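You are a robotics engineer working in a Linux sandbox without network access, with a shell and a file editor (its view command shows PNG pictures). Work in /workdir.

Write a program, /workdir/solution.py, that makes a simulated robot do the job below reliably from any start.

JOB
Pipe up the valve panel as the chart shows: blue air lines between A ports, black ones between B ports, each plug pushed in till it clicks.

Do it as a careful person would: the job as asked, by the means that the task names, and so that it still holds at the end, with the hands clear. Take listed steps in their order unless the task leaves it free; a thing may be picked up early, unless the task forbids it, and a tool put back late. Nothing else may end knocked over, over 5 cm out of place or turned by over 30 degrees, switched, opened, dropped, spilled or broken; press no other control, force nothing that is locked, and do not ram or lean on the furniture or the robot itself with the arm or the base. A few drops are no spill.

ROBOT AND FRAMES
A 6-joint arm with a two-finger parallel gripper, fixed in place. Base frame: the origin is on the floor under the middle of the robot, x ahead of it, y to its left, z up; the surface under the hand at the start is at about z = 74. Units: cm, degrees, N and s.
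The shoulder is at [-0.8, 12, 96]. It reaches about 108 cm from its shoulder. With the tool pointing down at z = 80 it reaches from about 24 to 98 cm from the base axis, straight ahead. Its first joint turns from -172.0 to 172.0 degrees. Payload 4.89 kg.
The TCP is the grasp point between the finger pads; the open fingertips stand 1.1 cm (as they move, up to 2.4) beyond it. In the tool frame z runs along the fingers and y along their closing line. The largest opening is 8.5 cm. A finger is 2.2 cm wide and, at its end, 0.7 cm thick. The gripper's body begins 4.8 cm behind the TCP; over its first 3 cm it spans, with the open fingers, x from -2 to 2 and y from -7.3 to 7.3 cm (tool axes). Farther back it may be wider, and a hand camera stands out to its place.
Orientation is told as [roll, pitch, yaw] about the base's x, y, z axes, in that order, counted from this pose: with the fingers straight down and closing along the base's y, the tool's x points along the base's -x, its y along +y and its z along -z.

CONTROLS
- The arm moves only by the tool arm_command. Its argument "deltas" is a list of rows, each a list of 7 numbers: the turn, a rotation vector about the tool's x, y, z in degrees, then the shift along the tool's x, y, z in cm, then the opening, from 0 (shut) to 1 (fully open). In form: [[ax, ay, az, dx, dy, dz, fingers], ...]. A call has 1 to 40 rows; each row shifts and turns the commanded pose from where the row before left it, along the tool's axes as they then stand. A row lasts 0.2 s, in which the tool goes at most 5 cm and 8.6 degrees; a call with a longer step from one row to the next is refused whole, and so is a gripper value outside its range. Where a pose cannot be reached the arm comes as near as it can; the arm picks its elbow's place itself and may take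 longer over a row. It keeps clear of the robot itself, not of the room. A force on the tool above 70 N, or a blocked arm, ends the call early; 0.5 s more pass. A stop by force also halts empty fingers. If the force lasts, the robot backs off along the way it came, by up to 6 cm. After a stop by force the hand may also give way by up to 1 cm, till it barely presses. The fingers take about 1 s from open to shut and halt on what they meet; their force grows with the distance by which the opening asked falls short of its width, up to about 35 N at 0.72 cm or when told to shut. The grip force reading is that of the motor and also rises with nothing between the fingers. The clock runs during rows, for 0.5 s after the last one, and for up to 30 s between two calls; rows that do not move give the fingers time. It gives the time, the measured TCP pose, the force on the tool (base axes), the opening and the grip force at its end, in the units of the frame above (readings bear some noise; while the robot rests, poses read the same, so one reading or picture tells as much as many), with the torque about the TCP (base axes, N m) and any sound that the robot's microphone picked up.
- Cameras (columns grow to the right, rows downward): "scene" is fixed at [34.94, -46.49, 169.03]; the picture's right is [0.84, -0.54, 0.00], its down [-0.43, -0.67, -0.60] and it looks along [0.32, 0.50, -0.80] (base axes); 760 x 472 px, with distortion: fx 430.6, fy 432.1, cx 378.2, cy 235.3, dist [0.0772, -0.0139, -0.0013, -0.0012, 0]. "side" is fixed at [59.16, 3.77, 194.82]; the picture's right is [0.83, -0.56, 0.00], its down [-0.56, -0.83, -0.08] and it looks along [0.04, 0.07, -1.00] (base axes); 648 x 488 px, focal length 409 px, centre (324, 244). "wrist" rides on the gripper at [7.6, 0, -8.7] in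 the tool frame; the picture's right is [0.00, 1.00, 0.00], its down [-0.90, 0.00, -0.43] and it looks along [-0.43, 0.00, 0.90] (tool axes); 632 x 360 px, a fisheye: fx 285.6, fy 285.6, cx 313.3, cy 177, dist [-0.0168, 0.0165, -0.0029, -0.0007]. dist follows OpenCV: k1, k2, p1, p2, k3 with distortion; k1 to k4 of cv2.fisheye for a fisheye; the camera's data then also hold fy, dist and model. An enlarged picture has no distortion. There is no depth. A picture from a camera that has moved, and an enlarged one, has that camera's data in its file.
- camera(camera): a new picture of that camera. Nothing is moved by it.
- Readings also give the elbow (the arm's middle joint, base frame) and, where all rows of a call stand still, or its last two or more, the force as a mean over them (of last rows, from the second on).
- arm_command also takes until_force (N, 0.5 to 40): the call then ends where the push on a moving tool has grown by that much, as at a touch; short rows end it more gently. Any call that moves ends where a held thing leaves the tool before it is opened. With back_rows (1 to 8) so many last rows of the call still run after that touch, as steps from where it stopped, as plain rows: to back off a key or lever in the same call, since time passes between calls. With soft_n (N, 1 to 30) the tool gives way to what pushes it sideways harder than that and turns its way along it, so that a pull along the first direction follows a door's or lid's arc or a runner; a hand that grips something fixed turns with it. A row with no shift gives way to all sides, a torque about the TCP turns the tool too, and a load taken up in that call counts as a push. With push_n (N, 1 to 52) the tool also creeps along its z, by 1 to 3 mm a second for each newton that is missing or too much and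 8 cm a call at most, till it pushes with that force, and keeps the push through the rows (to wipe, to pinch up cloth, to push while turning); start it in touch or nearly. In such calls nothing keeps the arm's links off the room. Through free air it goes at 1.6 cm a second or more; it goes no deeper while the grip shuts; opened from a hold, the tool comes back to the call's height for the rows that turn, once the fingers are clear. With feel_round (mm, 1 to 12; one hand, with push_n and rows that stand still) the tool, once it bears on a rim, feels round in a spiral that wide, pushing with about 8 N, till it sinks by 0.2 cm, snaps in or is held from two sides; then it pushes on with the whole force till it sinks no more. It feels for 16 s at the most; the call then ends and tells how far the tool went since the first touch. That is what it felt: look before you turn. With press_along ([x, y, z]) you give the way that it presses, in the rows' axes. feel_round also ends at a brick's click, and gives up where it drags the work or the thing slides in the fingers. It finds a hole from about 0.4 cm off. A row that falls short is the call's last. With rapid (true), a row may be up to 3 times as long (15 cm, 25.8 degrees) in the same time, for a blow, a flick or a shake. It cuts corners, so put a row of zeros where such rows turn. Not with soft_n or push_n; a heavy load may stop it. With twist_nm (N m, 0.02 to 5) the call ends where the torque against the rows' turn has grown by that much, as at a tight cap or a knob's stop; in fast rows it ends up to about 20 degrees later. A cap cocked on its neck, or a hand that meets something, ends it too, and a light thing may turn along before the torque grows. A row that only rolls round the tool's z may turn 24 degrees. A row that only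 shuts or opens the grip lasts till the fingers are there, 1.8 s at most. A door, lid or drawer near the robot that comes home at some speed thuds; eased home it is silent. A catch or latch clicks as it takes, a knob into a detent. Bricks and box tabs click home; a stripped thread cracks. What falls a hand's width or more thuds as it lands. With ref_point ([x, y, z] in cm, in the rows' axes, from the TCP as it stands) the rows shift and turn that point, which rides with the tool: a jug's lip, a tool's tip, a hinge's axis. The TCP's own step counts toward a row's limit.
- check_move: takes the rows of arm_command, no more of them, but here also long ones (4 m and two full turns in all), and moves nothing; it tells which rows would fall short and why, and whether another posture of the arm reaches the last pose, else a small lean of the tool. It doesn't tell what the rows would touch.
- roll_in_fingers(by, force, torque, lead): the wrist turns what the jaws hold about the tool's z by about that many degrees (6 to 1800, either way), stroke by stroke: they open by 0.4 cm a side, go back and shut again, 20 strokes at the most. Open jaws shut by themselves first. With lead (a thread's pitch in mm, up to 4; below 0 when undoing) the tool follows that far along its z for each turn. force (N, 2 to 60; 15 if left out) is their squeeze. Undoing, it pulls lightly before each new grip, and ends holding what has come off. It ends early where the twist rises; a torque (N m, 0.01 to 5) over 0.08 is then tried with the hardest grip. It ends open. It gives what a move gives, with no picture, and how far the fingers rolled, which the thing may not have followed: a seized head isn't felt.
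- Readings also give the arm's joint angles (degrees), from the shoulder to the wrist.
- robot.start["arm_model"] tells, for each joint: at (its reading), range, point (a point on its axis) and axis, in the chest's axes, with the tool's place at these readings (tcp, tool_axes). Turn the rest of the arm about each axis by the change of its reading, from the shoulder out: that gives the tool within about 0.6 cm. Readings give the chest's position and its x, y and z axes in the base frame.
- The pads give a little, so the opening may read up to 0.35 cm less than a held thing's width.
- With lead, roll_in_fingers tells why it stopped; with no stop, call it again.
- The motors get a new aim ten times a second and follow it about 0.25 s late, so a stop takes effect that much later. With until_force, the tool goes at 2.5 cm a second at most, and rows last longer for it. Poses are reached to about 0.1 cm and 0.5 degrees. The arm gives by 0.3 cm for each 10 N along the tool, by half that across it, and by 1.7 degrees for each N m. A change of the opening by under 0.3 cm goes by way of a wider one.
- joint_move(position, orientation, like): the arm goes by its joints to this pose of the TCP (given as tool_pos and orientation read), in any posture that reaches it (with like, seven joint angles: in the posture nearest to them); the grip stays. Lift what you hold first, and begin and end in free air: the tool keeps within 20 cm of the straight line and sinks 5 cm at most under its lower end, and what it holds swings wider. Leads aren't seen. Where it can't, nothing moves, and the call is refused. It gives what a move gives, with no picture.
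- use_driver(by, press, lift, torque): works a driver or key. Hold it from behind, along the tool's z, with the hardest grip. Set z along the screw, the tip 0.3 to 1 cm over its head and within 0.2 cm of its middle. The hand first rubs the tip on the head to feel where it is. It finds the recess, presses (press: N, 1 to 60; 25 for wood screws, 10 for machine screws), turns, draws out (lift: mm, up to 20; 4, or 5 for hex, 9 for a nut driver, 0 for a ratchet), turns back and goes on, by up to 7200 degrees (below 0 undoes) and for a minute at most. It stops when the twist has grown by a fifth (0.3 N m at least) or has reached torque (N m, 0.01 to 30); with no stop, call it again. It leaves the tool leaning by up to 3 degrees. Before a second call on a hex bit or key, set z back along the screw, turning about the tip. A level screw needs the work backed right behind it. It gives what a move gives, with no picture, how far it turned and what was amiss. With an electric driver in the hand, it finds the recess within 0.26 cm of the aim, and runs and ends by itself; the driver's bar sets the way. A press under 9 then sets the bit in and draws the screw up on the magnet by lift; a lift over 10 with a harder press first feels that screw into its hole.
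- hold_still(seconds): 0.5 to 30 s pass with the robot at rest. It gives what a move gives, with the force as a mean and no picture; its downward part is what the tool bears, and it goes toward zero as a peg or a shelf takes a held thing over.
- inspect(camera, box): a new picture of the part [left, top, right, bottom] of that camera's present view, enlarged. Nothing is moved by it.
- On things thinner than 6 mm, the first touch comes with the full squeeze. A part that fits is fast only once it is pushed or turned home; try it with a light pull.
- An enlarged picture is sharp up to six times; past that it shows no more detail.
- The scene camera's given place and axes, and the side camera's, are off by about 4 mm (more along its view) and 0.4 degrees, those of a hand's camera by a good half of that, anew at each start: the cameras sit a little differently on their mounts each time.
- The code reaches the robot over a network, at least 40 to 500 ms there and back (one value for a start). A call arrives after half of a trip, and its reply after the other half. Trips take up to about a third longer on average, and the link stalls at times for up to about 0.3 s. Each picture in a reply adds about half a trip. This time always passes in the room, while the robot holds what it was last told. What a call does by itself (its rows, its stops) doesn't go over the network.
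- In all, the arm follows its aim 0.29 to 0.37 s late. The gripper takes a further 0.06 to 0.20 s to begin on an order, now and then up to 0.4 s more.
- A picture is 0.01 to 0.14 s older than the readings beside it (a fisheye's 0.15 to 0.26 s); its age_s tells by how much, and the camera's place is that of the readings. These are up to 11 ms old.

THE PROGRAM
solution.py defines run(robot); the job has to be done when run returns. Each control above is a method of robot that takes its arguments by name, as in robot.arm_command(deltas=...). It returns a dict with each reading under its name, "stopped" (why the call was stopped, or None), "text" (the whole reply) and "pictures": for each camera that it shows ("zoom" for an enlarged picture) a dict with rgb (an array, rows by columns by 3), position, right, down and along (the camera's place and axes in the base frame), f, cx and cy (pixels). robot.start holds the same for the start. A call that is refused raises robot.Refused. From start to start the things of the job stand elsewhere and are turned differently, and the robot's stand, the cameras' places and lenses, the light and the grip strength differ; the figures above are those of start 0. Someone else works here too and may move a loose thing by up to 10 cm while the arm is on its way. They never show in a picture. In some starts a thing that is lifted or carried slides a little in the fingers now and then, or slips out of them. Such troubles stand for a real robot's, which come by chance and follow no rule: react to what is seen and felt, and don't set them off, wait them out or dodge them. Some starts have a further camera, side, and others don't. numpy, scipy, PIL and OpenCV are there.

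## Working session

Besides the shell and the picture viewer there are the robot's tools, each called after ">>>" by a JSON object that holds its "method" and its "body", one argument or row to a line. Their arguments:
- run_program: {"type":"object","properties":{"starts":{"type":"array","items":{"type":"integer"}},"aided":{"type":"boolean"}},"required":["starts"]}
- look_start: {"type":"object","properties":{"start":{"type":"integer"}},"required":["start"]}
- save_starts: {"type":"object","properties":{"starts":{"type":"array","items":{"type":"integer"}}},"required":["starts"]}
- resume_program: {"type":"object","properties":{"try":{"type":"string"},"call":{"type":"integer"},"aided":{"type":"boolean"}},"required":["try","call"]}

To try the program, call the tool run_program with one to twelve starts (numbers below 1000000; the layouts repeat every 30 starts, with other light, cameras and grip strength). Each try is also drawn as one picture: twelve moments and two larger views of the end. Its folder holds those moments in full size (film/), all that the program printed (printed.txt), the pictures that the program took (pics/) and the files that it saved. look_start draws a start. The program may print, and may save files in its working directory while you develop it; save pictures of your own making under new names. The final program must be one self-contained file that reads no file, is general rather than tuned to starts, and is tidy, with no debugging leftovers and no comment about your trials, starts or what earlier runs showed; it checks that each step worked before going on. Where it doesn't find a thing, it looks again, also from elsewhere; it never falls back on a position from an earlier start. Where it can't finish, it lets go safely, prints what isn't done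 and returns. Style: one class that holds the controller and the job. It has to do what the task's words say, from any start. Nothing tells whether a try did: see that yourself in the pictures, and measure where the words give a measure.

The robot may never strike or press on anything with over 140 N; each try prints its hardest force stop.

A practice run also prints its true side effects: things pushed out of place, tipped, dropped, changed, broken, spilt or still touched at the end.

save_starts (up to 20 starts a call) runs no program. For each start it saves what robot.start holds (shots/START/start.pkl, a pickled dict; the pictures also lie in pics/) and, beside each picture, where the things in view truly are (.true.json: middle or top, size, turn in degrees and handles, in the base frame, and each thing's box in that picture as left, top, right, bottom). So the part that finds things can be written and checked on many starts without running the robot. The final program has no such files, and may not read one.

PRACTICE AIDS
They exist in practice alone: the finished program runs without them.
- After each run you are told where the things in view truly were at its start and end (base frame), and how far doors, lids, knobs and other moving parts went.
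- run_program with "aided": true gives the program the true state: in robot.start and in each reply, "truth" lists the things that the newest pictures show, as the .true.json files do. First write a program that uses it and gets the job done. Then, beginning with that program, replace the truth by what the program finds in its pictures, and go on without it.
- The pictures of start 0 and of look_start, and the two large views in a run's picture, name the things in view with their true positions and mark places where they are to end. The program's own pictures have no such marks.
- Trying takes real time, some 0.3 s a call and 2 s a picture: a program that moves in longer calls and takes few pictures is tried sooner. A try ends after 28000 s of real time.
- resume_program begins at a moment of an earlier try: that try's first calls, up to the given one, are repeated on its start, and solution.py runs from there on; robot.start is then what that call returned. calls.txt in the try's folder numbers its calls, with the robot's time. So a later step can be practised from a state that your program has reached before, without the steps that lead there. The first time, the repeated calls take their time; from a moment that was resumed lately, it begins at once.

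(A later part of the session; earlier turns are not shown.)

View /workdir/tmp/m.png

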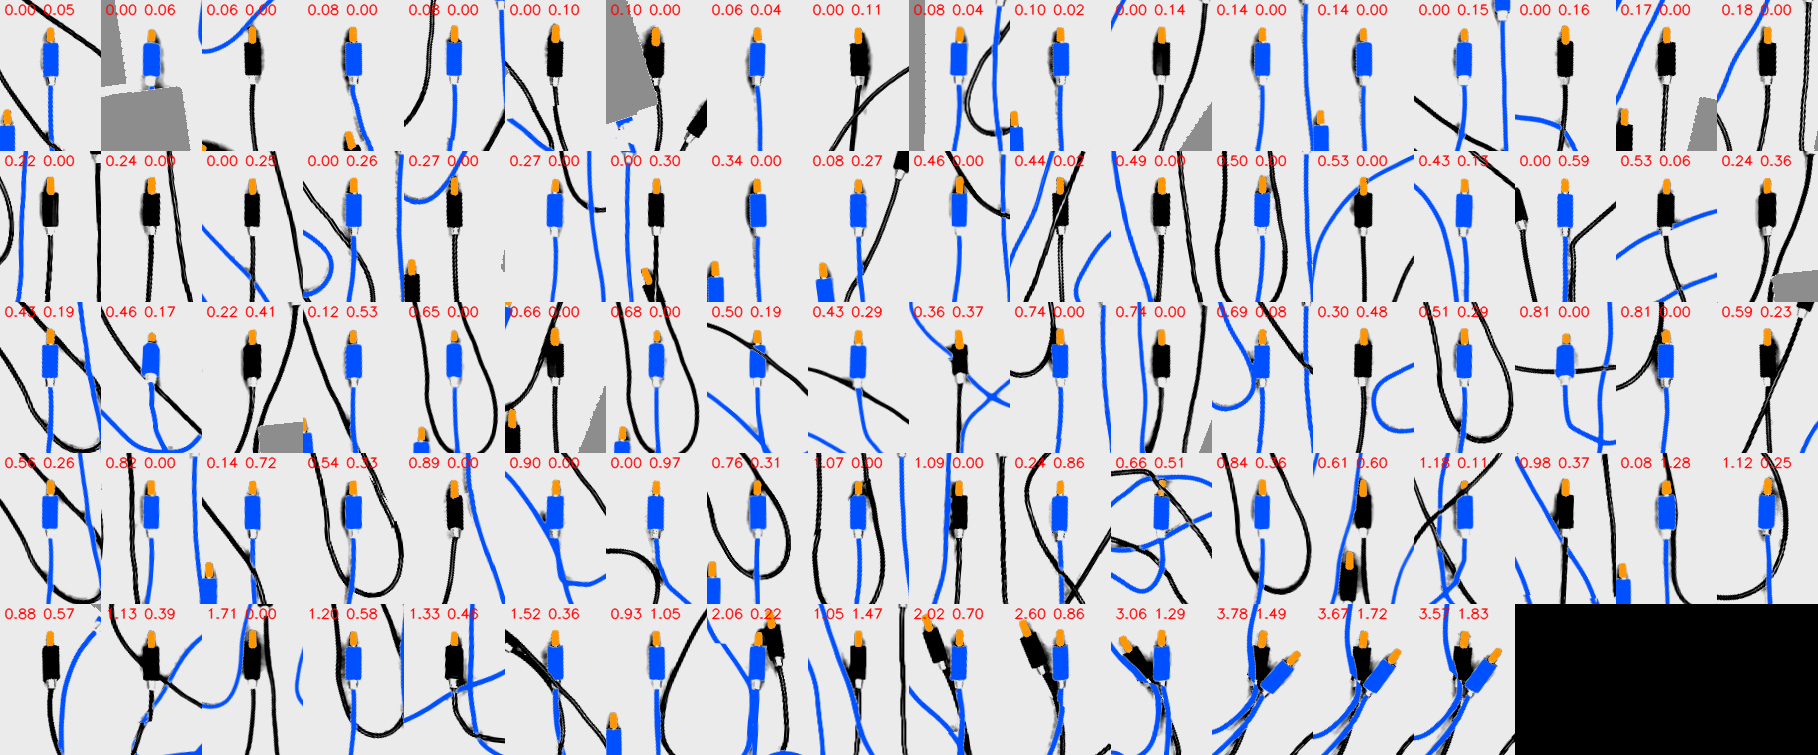

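```bash
cd /workdir && ls && wc -l src/*.py && cat src/a_head.py
```

```text
__pycache__
ba.py
brief.sh
build.sh
cam.py
collect.py
ends.py
lib.py
montage.py
old
pics
pics.py
plans.py
replay.py
runs
shots
showlog.sh
solution.py
src
start0
stat1.py
stat2.py
t1.py
t10.py
t11.py
t12.py
t13.py
t14.py
t15.py
t16.py
t17.py
t18.py
t19.py
t2.py
t20.py
t3.py
t4.py
t5.py
t6.py
t7.py
t8.py
t9.py
tmp
  538 src/a_head.py
   75 src/b_map.py
  117 src/c_find.py
  433 src/d_job.py
   21 src/dev_probe.py
   19 src/dev_rec.py
   23 src/dev_run.py
   21 src/dev_survey.py
 1247 total
"""Pipes up the valve panel: finds it, reads the chart, then plugs in line after line.

All planning is done in the panel's frame: the origin lies on the floor under the middle of the
row of ports, x points into the panel, y to the left and z up. Lengths are in cm, angles in degrees.
A hand pose is (x, y, z, yaw, pitch); at pitch 0 the fingers point down, below 0 they lean ahead.
"""
from types import SimpleNamespace

import cv2
import numpy as np
from scipy import ndimage
from scipy.optimize import least_squares, linear_sum_assignment
from scipy.spatial import cKDTree
from scipy.spatial.transform import Rotation

BENCH = 74.0
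FINGERS_DOWN = np.diag([-1.0, 1.0, -1.0])
MOST_STEPS = 40    # the job takes 14 if nothing goes wrong

# The panel: six blocks, each with an A port and, to its right, a B port.
PORT_Y = np.array([22.9, 19.1, 14.5, 10.7, 5.4, 1.6, -2.3, -6.1, -10.0, -13.8, -19.1, -22.9])
PORT_Z = BENCH + 3.55
LETTER_Z = BENCH + 5.17
PORTS = np.stack([0 * PORT_Y, PORT_Y, 0 * PORT_Y + PORT_Z], 1)

NAME_Z = BENCH + 6.62

# What stands on the bench, as boxes (lowest corner, highest corner).
PANEL = np.array([[(0.0, -26.3, 0.0), (15.2, 26.3, 0.9)], [(0.0, -24.9, 0.0), (12.6, 24.9, 7.8)],
                  [(1.1, -13.8, 0.0), (10.6, 5.5, 10.6)]]) + (0.0, 0.0, BENCH)
CHART = np.array([[(16.3, -21.6, 0.0), (34.0, 21.6, 0.3)], [(16.3, -21.6, 0.0), (20.5, 21.6, 10.0)]]
                 + [[(16.3 + 1.4 * i, -21.6, 6.5 + 3.5 * i), (21.0 + 1.4 * i, 21.6, 10.0 + 3.5 * i)]
                    for i in range(1, 8)]) + (0.0, 0.0, BENCH)
WALL = np.array([[(36.0, -90.0, 0.0), (60.0, 90.0, 200.0)]])
SEATED_PLUG = np.array([(-3.6, -0.7, -0.7), (0.0, 0.7, 0.7)])
CHART_MIDDLE, CHART_DOWN = np.array([23.3, 0.0, BENCH + 20.5]), np.array([-0.371, 0.0, -0.929])
BENCH_CORNERS = np.array([(-33.0, -59.0), (35.0, 59.0)])

# The arm and the hand.
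UPPER_ARM, FOREARM, WRIST_SIDE, WRIST_LINK, HAND_LENGTH = 42.5, 39.2, 13.3, 10.0, 24.2
SHOULDER_LIMIT = (20, 45, 70, 105), (-24, -13.5, -13, -2)    # by the first joint, to miss the stand
WIDE, OPEN, NARROW = 8.5, 2.7, 1.8
SURVEY_BOX, CLOSE_BOX, HOLD_BOX = (180, 0, 450, 260), (200, 0, 430, 200), (250, 150, 380, 290)

# The air lines.
BLUE, BLACK, BRASS, SEEN, GLOW = range(5)    # the two colours, and the other layers of a plan
HOSE_LENGTH, PLUG_HALF, PIN_LENGTH = 39.3, 2.3, 1.2
LINE_LENGTH = HOSE_LENGTH + 2 * PLUG_HALF    # hanging from one plug
COLLAR_OUT = 2.62                            # from a port to the collar of a plug that is home
PLUG_Z = BENCH + 0.6                         # its axis, when it lies on the bench
GRIP_BEHIND, GRIP_Z = 0.7, BENCH + 2.5       # the TCP behind the plug's middle, and its height
HANGS_BEHIND = 4.3                           # a line held by its plug, behind the TCP
SWING_ROWS = 6                               # one swing of a hanging line

# Places on the bench to look at.
LEFT_SIDE = np.array([(15, 40), (-13, 44), (-16, 17)])
WHOLE_BENCH = [(x, side * y) for side in (1, -1) for x, y in ((22, 32), (8, 50), (-2, 32), (-20, 44), (-18, 12))]


def attitude(yaw, pitch=0.0):
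    """The tool's axes (columns) for a hand pose."""
    return Rotation.from_euler("yz", [pitch, yaw], degrees=True).as_matrix() @ FINGERS_DOWN


def heading(angle):
    return np.array([np.cos(np.radians(angle)), np.sin(np.radians(angle))])


def wrapped(angle):
    return (angle + 180.0) % 360.0 - 180.0


def project(view, points):
    """Pixels of points, in a fisheye or an enlarged (pinhole) picture."""
    q = (np.asarray(points, float) - view.eye) @ view.axes.T
    if view.dist is None:
        return q[..., :2] / np.maximum(q[..., 2:], 1e-6) * view.f + view.centre
    radius = np.linalg.norm(q[..., :2], axis=-1, keepdims=True) + 1e-9
    angle = np.arctan2(radius, q[..., 2:])
    bent = angle * np.polyval([*view.dist[::-1], 1.0], angle ** 2)
    return q[..., :2] * bent / radius * view.f + view.centre


def rays(view, pixels):
    """Unit directions of pixels."""
    flat = (np.asarray(pixels, float) - view.centre) / view.f
    radius = np.linalg.norm(flat, axis=-1, keepdims=True) + 1e-9
    angle = np.arctan(radius) if view.dist is None else radius
    if view.dist is not None:
        for _ in range(6):
            angle = radius / np.polyval([*view.dist[::-1], 1.0], angle ** 2)
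    return np.concatenate([flat * np.sin(angle) / radius, np.cos(angle)], -1) @ view.axes


def on_plane(view, pixels, axis, value):
    """Where pixels lie if one coordinate is known."""
    ray = rays(view, pixels)
    return view.eye + ray * ((value - view.eye[axis]) / ray[..., axis])[..., None]


def sample(view, points):
    """The picture's colours at a grid of points; 0 outside the picture."""
    pixels = project(view, points).astype(np.float32)
    return cv2.remap(view.rgb, pixels[..., 0], pixels[..., 1], cv2.INTER_LINEAR).astype(np.float32)


def grid(centre, across, down, width, height, step):
    """Points of a flat patch, in rows and columns."""
    u = np.linspace(-width / 2, width / 2, int(round(width / step)) + 1)
    v = np.linspace(-height / 2, height / 2, int(round(height / step)) + 1)
    return np.asarray(centre) + u[None, :, None] * np.asarray(across) + v[:, None, None] * np.asarray(down)


def blueness(rgb):
    """Above 0 for blue, below 0 for brass, whatever the brightness."""
    level = np.log(rgb.astype(np.float32) + 10.0)
    return level[..., 2] - (level[..., 0] + level[..., 1]) / 2


def ramp(value, zero, one):
    return np.clip((value - zero) / (one - zero), 0.0, 1.0)


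def lifted(pose, height):
    return np.asarray(pose, float) + (0.0, 0.0, height, 0.0, 0.0)


def resampled(points, step):
    """Points along a polyline, step apart."""
    length = np.r_[0.0, np.cumsum(np.linalg.norm(np.diff(points, axis=0), axis=1))]
    marks = np.linspace(0, length[-1], int(length[-1] / step) + 2)
    return np.stack([np.interp(marks, length, column) for column in np.transpose(points)], 1)


def corners(box):
    return np.array([(x, y, z) for x in box[:, 0] for y in box[:, 1] for z in box[:, 2]])


def box_distance(points, boxes):
    """How far each point is from the nearest box; below 0 inside one."""
    beyond = np.maximum(boxes[:, 0] - points[..., None, :], points[..., None, :] - boxes[:, 1])
    return (np.linalg.norm(np.maximum(beyond, 0), axis=-1) + np.minimum(beyond.max(-1), 0)).min(-1)


class Piper:
    def __init__(self, robot):
        self.robot = robot
        self.reading = robot.start
        self.origin = np.zeros(3)            # the panel's frame in the base frame
        self.turn = 0.0
        self.camera_error = np.zeros(6)      # shift and turn of the hand camera, in its own axes
        self.mount = None                    # the hand camera's given place and axes in the tool frame
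        self.opening = 1.0
        self.aim = self.measured()           # the commanded position and axes
        self.yaw = 0.0                       # the commanded yaw, counted on past half turns
        self.heard = set()                   # sounds not yet acted on
        self.fixtures = np.concatenate([PANEL, CHART * (1, 1.4, 1)])    # wide till the chart is found
        self.pairs = []                      # the ports to be joined
        self.plugged = set()
        self.plan = None                     # the latest plan of the bench
        self.side = 1                        # where the last line came from: 1 left, -1 right
        self.tip = None                      # of the held plug, in the tool frame
        self.tried = []                      # the places of the grasps since the last plug went in
        self.offsets = [np.zeros(3)]         # how far from their expected places the plugs went in
        self.regrips = 0                     # how often the present plug was put down to grip it better

    # ---------------------------------------------------------------- frames and motion

    def frame(self):
        return Rotation.from_euler("z", self.turn, degrees=True).as_matrix()

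    def set_frame(self, origin, turn):
        position, axes = self.frame() @ self.aim[0] + self.origin, self.frame() @ self.aim[1]
        self.yaw += wrapped(self.turn - turn)
        self.origin, self.turn = np.asarray(origin, float), turn
        self.aim = self.frame().T @ (position - self.origin), self.frame().T @ axes

    def measured(self, reading=None):
        reading = reading or self.reading
        axes = Rotation.from_euler("xyz", reading["orientation"], degrees=True).as_matrix() @ FINGERS_DOWN
        return self.frame().T @ (np.array(reading["tool_pos"]) - self.origin), self.frame().T @ axes

    def pose(self):
        """The commanded pose as (x, y, z, yaw, pitch)."""
        position, axes = self.aim
        yaw = np.degrees(np.arctan2(-axes[0, 1], axes[1, 1]))
        pitch = np.degrees(np.arctan2(axes[2, 0], -axes[2, 2]))
        return np.array([*position, self.yaw + wrapped(yaw - self.yaw), pitch])

    def hub(self):
        """The point where the axes of the first two joints meet."""
        start = self.robot.start
        return self.frame().T @ (np.r_[start["arm_model"]["point"][0][:2], 0] + start["chest position"] - self.origin)

    def force(self):
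        return self.frame().T @ np.array(self.reading.get("mean force", self.reading["force"]))

    def steps(self, poses, speed):
        """Rows that lead through poses, each with the commanded pose and yaw after it."""
        position, axes = self.aim
        last, steps = self.pose(), []
        for pose in np.array(poses, float):
            change = pose - last
            count = int(np.ceil(max(np.linalg.norm(change[:3]) / speed, np.linalg.norm(change[3:]) / 7.5, 1)))
            for between in np.linspace(last, pose, count + 1)[1:]:
                new_axes = attitude(*between[3:])
                turn = Rotation.from_matrix(axes.T @ new_axes).as_rotvec(degrees=True)
                row = [*turn, *(axes.T @ (between[:3] - position)), self.opening]
                position, axes = between[:3], new_axes
                steps.append(([float(v) for v in row], (position, axes), between[3]))
            last = pose
        return steps

    def move(self, *poses, speed=4.5, rest=0, **feel):
        """Goes through poses at speed cm a row, then rests some rows.

        A move by feel returns False if it ends early; for any other move that is an error.
        """
        steps = self.steps(poses, speed)
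        steps += [([0.0] * 6 + [self.opening], *steps[-1][1:])] * rest
        for first in range(0, len(steps), 40):
            part = steps[first:first + 40]
            self.reading = self.robot.arm_command(deltas=[step[0] for step in part], **feel)
            self.heard.update(str(self.reading.get("heard")).split(", "))
            position, axes = self.measured()
            off = Rotation.from_matrix(part[-1][1][1].T @ axes).magnitude()
            if self.reading["stopped"] or np.linalg.norm(position - part[-1][1][0]) > 1.5 or off > 0.06:
                nearest = min(part, key=lambda step: np.linalg.norm(step[1][0] - position)
                              + 10 * np.linalg.norm(step[1][1] - axes))
                self.aim, self.yaw = (position, axes), nearest[2]
                if feel:
                    return False
                raise RuntimeError(f"a move ended early ({self.reading['stopped'] or 'out of reach'})")
            self.aim, self.yaw = part[-1][1:]
        return True

    def settle(self, pose, within):
        """Goes to a pose and corrects what the arm falls short by."""
        self.move(pose, speed=2.0, rest=1)
        for _ in range(3):
            error = pose[:3] - self.measured()[0]
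            if np.abs(error).max() < within:
                break
            self.move(self.pose() + (*(0.6 * error), 0, 0), rest=1)

    def grip(self, width):
        self.opening = width / WIDE
        self.move(self.pose(), rest=1)

    def arm_at(self, pose):
        """The arm for a hand pose: its stretch, whether it is cramped, its wrist roll, and balls over its links."""
        hub, axes = self.hub(), attitude(*pose[3:])
        outer = pose[:3] - HAND_LENGTH * axes[:, 2]
        radius = max(np.linalg.norm((outer - hub)[:2]), WRIST_SIDE + 0.1)
        bearing = np.degrees(np.arctan2(*(outer - hub)[1::-1]) - np.arcsin(WRIST_SIDE / radius))
        ahead, left = np.r_[heading(bearing), 0.0], np.r_[heading(bearing + 90), 0.0]
        link = np.cross(axes[:, 2], left)
        inner = outer - WRIST_LINK * link / np.linalg.norm(link)
        out, up = (inner - hub) @ ahead, (inner - hub)[2]
        stretch = np.hypot(out, up)
        spread = np.arccos(np.clip((UPPER_ARM ** 2 + stretch ** 2 - FOREARM ** 2) / (2 * UPPER_ARM * stretch), -1, 1))
        shoulder = np.arctan2(out, up) - spread
        elbow = hub + UPPER_ARM * (np.sin(shoulder) * ahead + (0, 0, np.cos(shoulder)))
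        balls = np.concatenate([np.linspace(pose[:3] - 14 * axes[:, 2], outer, 3), np.linspace(outer, inner, 3),
                                np.linspace(inner, inner - 15 * left, 4),
                                np.linspace(inner - WRIST_SIDE * left, elbow, 6)])
        cramped = (np.degrees(shoulder) < np.interp(bearing + self.turn, *SHOULDER_LIMIT) or stretch < 19
                   or np.linalg.norm((pose[:3] - hub)[:2]) < 27)
        return SimpleNamespace(stretch=stretch, cramped=cramped, roll=bearing - pose[3], balls=balls)

    def clearance(self, pose, width=OPEN):
        """The least gap between the fixtures and the hand or arm; far below 0 if out of reach."""
        pose = np.asarray(pose, float)
        arm = self.arm_at(pose)
        if arm.cramped or arm.stretch > UPPER_ARM + FOREARM - 0.8:
            return -10.0
        half = width / 2
        balls = [(x * depth, side * y, z, radius) for side in (-1, 1) for x in (-1, 1) for depth, y, z, radius in (
            (0.7, half + 0.4, 2.0, 0.45), (0.3, half + 0.8, 0.7, 0.9), (0.3, half + 1.9, -1.7, 1.4),
            (0.6, 3.7 + 0.45 * half, -4.4, 1.4), (0.6, 4.4 + 0.3 * half, -5.7, 1.4),
            (0.6, 5.0 + 0.2 * half, -7.0, 1.4), (0.0, 4.8, -9.0, 1.9), (0.0, 2.0, -5.5, 2.1))]
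        balls = np.array(balls + [(0, 0, -10.5, 4.2), (8.0, 0, -9.5, 2.6), (-4.2, 0, -9.0, 2.6), (-4.2, 0, -13.0, 2.6)])
        boxes = np.array([*self.fixtures, *WALL] + [PORTS[port] + SEATED_PLUG for port in self.plugged])
        return min((box_distance(pose[:3] + balls[:, :3] @ attitude(*pose[3:]).T, boxes) - balls[:, 3]).min(),
                   box_distance(arm.balls, boxes).min() - 5.5)

    def eased(self, pose):
        """The pose, leant back or pushed out as far as it takes to keep the arm off its own stand."""
        pose = np.array(pose, float)
        outward = (pose[:3] - self.hub())[:2] / np.linalg.norm((pose[:3] - self.hub())[:2])
        for _ in range(40):
            if not self.arm_at(pose).cramped:
                break
            may_lean = pose[2] > BENCH + 12 and pose[4] < 24 and heading(pose[3]) @ outward > 0.6
            pose += (0, 0, 0, 0, 3) if may_lean else (*outward, 0, 0, 0)
        return pose

    def route(self, poses):
        """Poses with others between them that lead over the panel, round the chart and round the stand."""
        path, last = [], self.pose()
        for pose in np.array(poses, float):
            count = int(max(np.linalg.norm(pose[:3] - last[:3]) / 6, abs(pose[3] - last[3]) / 45)) + 1
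            for between in np.linspace(last, pose, count + 1)[1:-1]:
                between = self.eased(between)
                for _ in range(20):
                    if self.arm_at(between).cramped or self.clearance(between, WIDE * self.opening) > 1.0:
                        break
                    between += (-1.5, 0, 1.0 * (between[2] < BENCH + 18), 0, 0)
                path.append(self.eased(between))
            path.append(pose)
            last = pose
        return path

    def travel(self, *poses, speed=4.5):
        """A move through free air, to rest; there any drift of the commanded pose is worked off."""
        self.move(*self.route(poses), speed=speed, rest=2)
        position, axes = self.measured()
        askew = np.linalg.norm(axes - self.aim[1]) > 0.025
        self.aim = 0.75 * self.aim[0] + 0.25 * position, axes if askew else self.aim[1]

    def glide(self, *poses, speed):
        """A move that leaves a hanging line at rest, since its speed is smoothed over one swing."""
        scale = np.array([1, 1, 1, 0.4, 0.4])
        path = np.array([self.pose(), *self.route(poses)]) * scale
        length = np.linalg.norm(np.diff(path, axis=0), axis=1).sum()
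        rows = resampled(path, max(speed, length / (38 - SWING_ROWS))) / scale
        rows = np.pad(rows, ((SWING_ROWS - 2, SWING_ROWS - 1), (0, 0)), mode="edge")
        self.move(*np.lib.stride_tricks.sliding_window_view(rows, SWING_ROWS, axis=0).mean(-1))

    # ---------------------------------------------------------------- the hand camera

    def view_of(self, picture, error=None):
        """A picture with its camera in the panel's frame, corrected for the error of its mount."""
        error = self.camera_error if error is None else error
        u, _, v = np.linalg.svd(np.array([picture["right"], picture["down"], picture["along"]], float))
        axes = u @ v @ self.frame()
        eye = self.frame().T @ (np.asarray(picture["position"]) - self.origin) + error[:3] @ axes
        return SimpleNamespace(
            rgb=np.ascontiguousarray(picture["rgb"]), picture=picture, eye=eye,
            axes=Rotation.from_rotvec(error[3:], degrees=True).as_matrix() @ axes,
            f=np.array([picture["f"], picture.get("fy", picture["f"])]),
            centre=np.array([picture["cx"], picture["cy"]]),
            dist=np.array(picture["dist"]) if picture.get("model") == "fisheye" else None,
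            reading=self.reading)

    def mount_of(self, view):
        """The camera's corrected place and axes in the tool frame."""
        position, axes = self.measured(view.reading)
        view = self.view_of(view.picture)
        return axes.T @ (view.eye - position), view.axes @ axes

    def look(self, box=None):
        if box is None:
            return self.view_of(self.robot.camera(camera="wrist")["pictures"]["wrist"])
        return self.view_of(self.robot.inspect(camera="wrist", box=list(box))["pictures"]["zoom"])

    def viewpoint(self, target, heights):
        """A pose in reach from which the survey box shows target, from as nearly above as may be."""
        options = []
        for height in heights:
            for back in np.arange(-12, 31, 3.0):
                for inward in (0, 5, 10):
                    eye = np.array([target[0] - back, target[1] - np.sign(target[1]) * inward, BENCH + height])
                    pitch = 16.0 - np.degrees(np.arctan2(back, height))
                    pose = np.r_[eye - attitude(0, pitch) @ self.mount[0], 0, pitch]
                    options.append((abs(back - 6) + 3 * inward + 2 * (heights[0] - height), pose))
        options.sort(key=lambda option: option[0])
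        return next((pose for _, pose in options if self.clearance(pose, WIDE) > 3), None)

    # ---------------------------------------------------------------- finding the panel

    @staticmethod
    def match_panel(view):
        """The panel's place and turn from its row of blue A labels and brass ports, with a score up to 12."""
        tint = blueness(cv2.GaussianBlur(view.rgb, (0, 0), 0.7))
        tint -= ndimage.median_filter(tint[::3, ::3], 9).repeat(3, 0).repeat(3, 1)[:tint.shape[0], :tint.shape[1]]
        _, _, stats, centres = cv2.connectedComponentsWithStats(
            cv2.dilate((tint > 0.25).astype(np.uint8), np.ones((3, 3), np.uint8)))
        spots = on_plane(view, centres[1:][stats[1:, 4] < 500], 2, LETTER_Z)[:, :2]
        spots = spots[np.linalg.norm(spots - view.eye[:2], axis=1) < 90]
        labels, best = PORT_Y[::2], (0.0, None)
        for left in spots:
            for right in spots:
                span = np.linalg.norm(left - right)
                along = (left - right) / max(span, 1e-6)
                inward = np.array([along[1], -along[0]])
                if inward @ (left - view.eye[:2]) < 5:
                    continue
                for i, j in zip(*np.nonzero(np.abs(labels[:, None] - labels - span) < 0.08 * span)):
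                    scale = span / (labels[i] - labels[j])
                    middle = left - along * labels[i] * scale
                    ports = middle + PORT_Y[:, None] * along * scale
                    gaps = np.linalg.norm(ports[::2, None] - spots, axis=2).min(1)
                    if np.sum(gaps < 1.0) < 4:
                        continue
                    pixels = project(view, np.c_[ports, PORTS[:, 2]])
                    brass = ndimage.map_coordinates(ndimage.minimum_filter(tint, 5), pixels.T[::-1], order=1)
                    score = ramp(gaps, 1.5, 0.5).sum() + ramp(brass, -0.05, -0.15).sum() / 2
                    if score > best[0]:
                        best = score, (middle, np.degrees(np.arctan2(inward[1], inward[0])))
        return best

    def find_panel(self):
        """Looks round the bench until the panel shows, and takes its frame."""
        self.set_frame(np.zeros(3), 0.0)
        self.move([*self.aim[0][:2], max(self.aim[0][2], BENCH + 30), *self.pose()[3:]])
        for pitch in (-15, -30):
            for bearing in (0, 35, -35, 65, -65):
                bearings = np.linspace(np.degrees(np.arctan2(*(self.aim[0] - self.hub())[1::-1])), bearing, 4)[1:]
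                self.move(*(self.eased([*(self.hub()[:2] + 40 * heading(angle)), BENCH + 26, angle, pitch])
                            for angle in bearings), rest=2)
                score, found = self.match_panel(self.look())
                log('match', bearing, pitch, score, found)
                if score > 9.5:
                    self.set_frame([*found[0], 0.0], found[1])
                    return
        raise RuntimeError("the valve panel was not found")

    @staticmethod
    def find_port(view, index, reach):
        """The pixel of an empty port's middle, sought within reach of where it should be, or None."""
        step = 0.04
        offsets = grid((0, 0), (1, 0), (0, 1), 1.76, 1.76, step)
        hexagon = np.max([np.abs(offsets @ heading(a)) for a in (0, 60, 120)], 0)
        radius = np.linalg.norm(offsets, axis=-1)
        ring = (ramp(hexagon, 0.70, 0.66) * ramp(hexagon, 0.43, 0.47)).astype(np.float32)
        hole = ramp(radius, 0.37, 0.33).astype(np.float32)
        points = grid(PORTS[index], (0, -1, 0), (0, 0, -1), 1.76 + 2 * reach, 1.76 + 2 * reach, step)
        patch = sample(view, points)
        light = np.log(patch.mean(-1) + 10)
        fit = np.minimum(cv2.matchTemplate(-blueness(patch), ring, cv2.TM_CCOEFF_NORMED),
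                         cv2.matchTemplate(-light, hole, cv2.TM_CCOEFF_NORMED))
        row, column = np.unravel_index(np.argmax(fit), fit.shape)
        if fit[row, column] < 0.7:
            return None
        window = np.s_[row:row + len(hole), column:column + len(hole)]
        light, points = light[window], points[window]
        dark, pale = np.median(light[radius < 0.2]), np.median(light[(radius > 0.42) & (radius < 0.6)])
        weight = ramp(light, 0.3 * dark + 0.7 * pale, 0.7 * dark + 0.3 * pale) * (radius < 0.5)
        return project(view, np.tensordot(weight, points, 2) / weight.sum())

    def adjust(self, views, reach):
        """Fits the panel's frame and the camera's mount to the ports seen in views."""
        sights = []
        for view in views:
            view = self.view_of(view.picture)
            pixels = [self.find_port(view, index, reach) for index in range(len(PORTS))]
            seen = [index for index, pixel in enumerate(pixels) if pixel is not None]
            if seen:
                sights.append((view.picture, PORTS[seen], np.array([pixels[index] for index in seen])))
        if not sights:
            return 0, np.inf

        def misfit(values):
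            turn = Rotation.from_euler("z", values[3], degrees=True).as_matrix()
            parts = []
            for picture, ports, pixels in sights:
                view, ports = self.view_of(picture, values[4:]), ports @ turn.T + values[:3]
                distance = np.linalg.norm(ports - view.eye, axis=1, keepdims=True)
                parts.append(((project(view, ports) - pixels) / view.f * distance / 0.03).ravel())
            return np.concatenate(parts + [values[:3] / 3, values[4:7] / 0.25, values[7:] / 0.3])

        fit = least_squares(misfit, np.r_[np.zeros(4), self.camera_error], loss="soft_l1")
        self.camera_error = fit.x[4:]
        self.set_frame(self.origin + self.frame() @ fit.x[:3], self.turn + fit.x[3])
        return sum(len(sight[1]) for sight in sights), 0.03 * np.median(np.abs(fit.fun[:-9]))

    def calibrate(self):
        """Fixes the panel and the camera's mount exactly, from several sides; gives the six blocks' names."""
        views = []
        for y in (11, -12):
            self.move(self.eased([-11, y, BENCH + 18, 0, -31]), rest=2)
            views.append(self.look((190, 10, 440, 230)))
        if self.adjust(views, 1.6)[0] < 8:
            raise RuntimeError("the ports were not seen")
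        for pose in ([-9, -10, BENCH + 10, 35, -25], [-6, 0, BENCH + 9, 0, -45], [-9, 10, BENCH + 10, -35, -25],
                     [-6, 3.5, BENCH + 7, 0, 0]):
            self.move(self.eased(pose), rest=2)
            views.append(self.look((200, 70, 430, 300)))
        count, misfit = self.adjust(views, 0.6)
        mounts = [self.mount_of(view) for view in views]
        u, _, v = np.linalg.svd(np.mean([mount[1] for mount in mounts], 0))
        self.mount = np.mean([mount[0] for mount in mounts], 0), u @ v
        log('calib', count, misfit, self.origin, self.turn, self.camera_error)
        if count < 18 or misfit > 0.04:
            raise RuntimeError("the ports could not be measured")
        return [self.word(self.view_of(views[block // 3].picture),
                          grid((0, y, NAME_Z), (0, -1, 0), (0, 0, -1), 5.6, 1.36, 0.02))
                for block, y in enumerate(PORT_Y.reshape(6, 2).mean(1))]

    # ---------------------------------------------------------------- reading the chart

    @staticmethod
    def word(view, points):
        """The shape of the word printed on a patch, at a fixed size, fit for comparing by a dot product."""
        light = sample(view, points).mean(-1)
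        ink = ramp(light, *np.percentile(light, (70, 4)))
        marks, _ = ndimage.label(ink > 0.5)
        letters = (marks > 0) & ~np.isin(marks, np.r_[marks[0], marks[-1], marks[:, 0], marks[:, -1]])
        left, top, width, height = cv2.boundingRect(ndimage.binary_opening(letters, iterations=2).astype(np.uint8))
        if width == 0:
            return np.zeros(160 * 32)
        shape = cv2.resize(ink[top:top + height, left:left + width], (160, 32), interpolation=cv2.INTER_AREA)
        shape = cv2.GaussianBlur(shape, (0, 0), 1.5).ravel()
        return (shape - shape.mean()) / np.linalg.norm(shape - shape.mean())

    def chart_rows(self, view, names):
        """Where the chart's middle is and which two blocks each of its rows names, or None."""
        sheet = grid(CHART_MIDDLE, (0, -1, 0), CHART_DOWN, 50, 28, 0.1)
        marks, count = ndimage.label(blueness(cv2.GaussianBlur(sample(view, sheet), (0, 0), 1)) > 0.45)
        bars = [sheet[marks == mark] for mark in range(1, count + 1)]
        bars = [bar for bar in bars if 8.5 < np.ptp(bar[:, 1]) < 11 and np.ptp(bar[:, 2]) < 2]
        if len(bars) != 3:
            return None
        words = []
        for bar in bars:
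            across = np.linalg.svd(bar - bar.mean(0), full_matrices=False)[2][0]
            across *= -np.sign(across[1])
            words += [self.word(view, grid(bar.mean(0) + side * 13.5 * across + 1.3 * CHART_DOWN,
                                           across, CHART_DOWN, 11.6, 4.6, 0.04)) for side in (-1, 1)]
        likeness = np.array(words) @ np.array(names).T
        _, blocks = linear_sum_assignment(likeness, maximize=True)
        log('chart', blocks, likeness[range(6), blocks], np.sort(likeness, 1)[:, -2], np.concatenate(bars)[:, 1].mean())
        if likeness[range(6), blocks].min() < 0.7:
            return None
        return np.concatenate(bars)[:, 1].mean(), blocks.reshape(3, 2)

    def read_chart(self, names):
        """Takes from the chart which ports are to be joined, and notes where it stands."""
        for y in (3, 9, -4):
            self.travel(self.eased([1.5, y, BENCH + 38.5, 0, -52]))
            found = self.chart_rows(self.look((133, 0, 493, 240)), names)
            if found is not None:
                self.fixtures = np.concatenate([PANEL, CHART + (0, found[0], 0)])
                self.pairs = [tuple(sorted(int(2 * block + colour) for block in row))
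                              for row in found[1] for colour in (BLUE, BLACK)]
                return
        raise RuntimeError("the chart could not be read")
```

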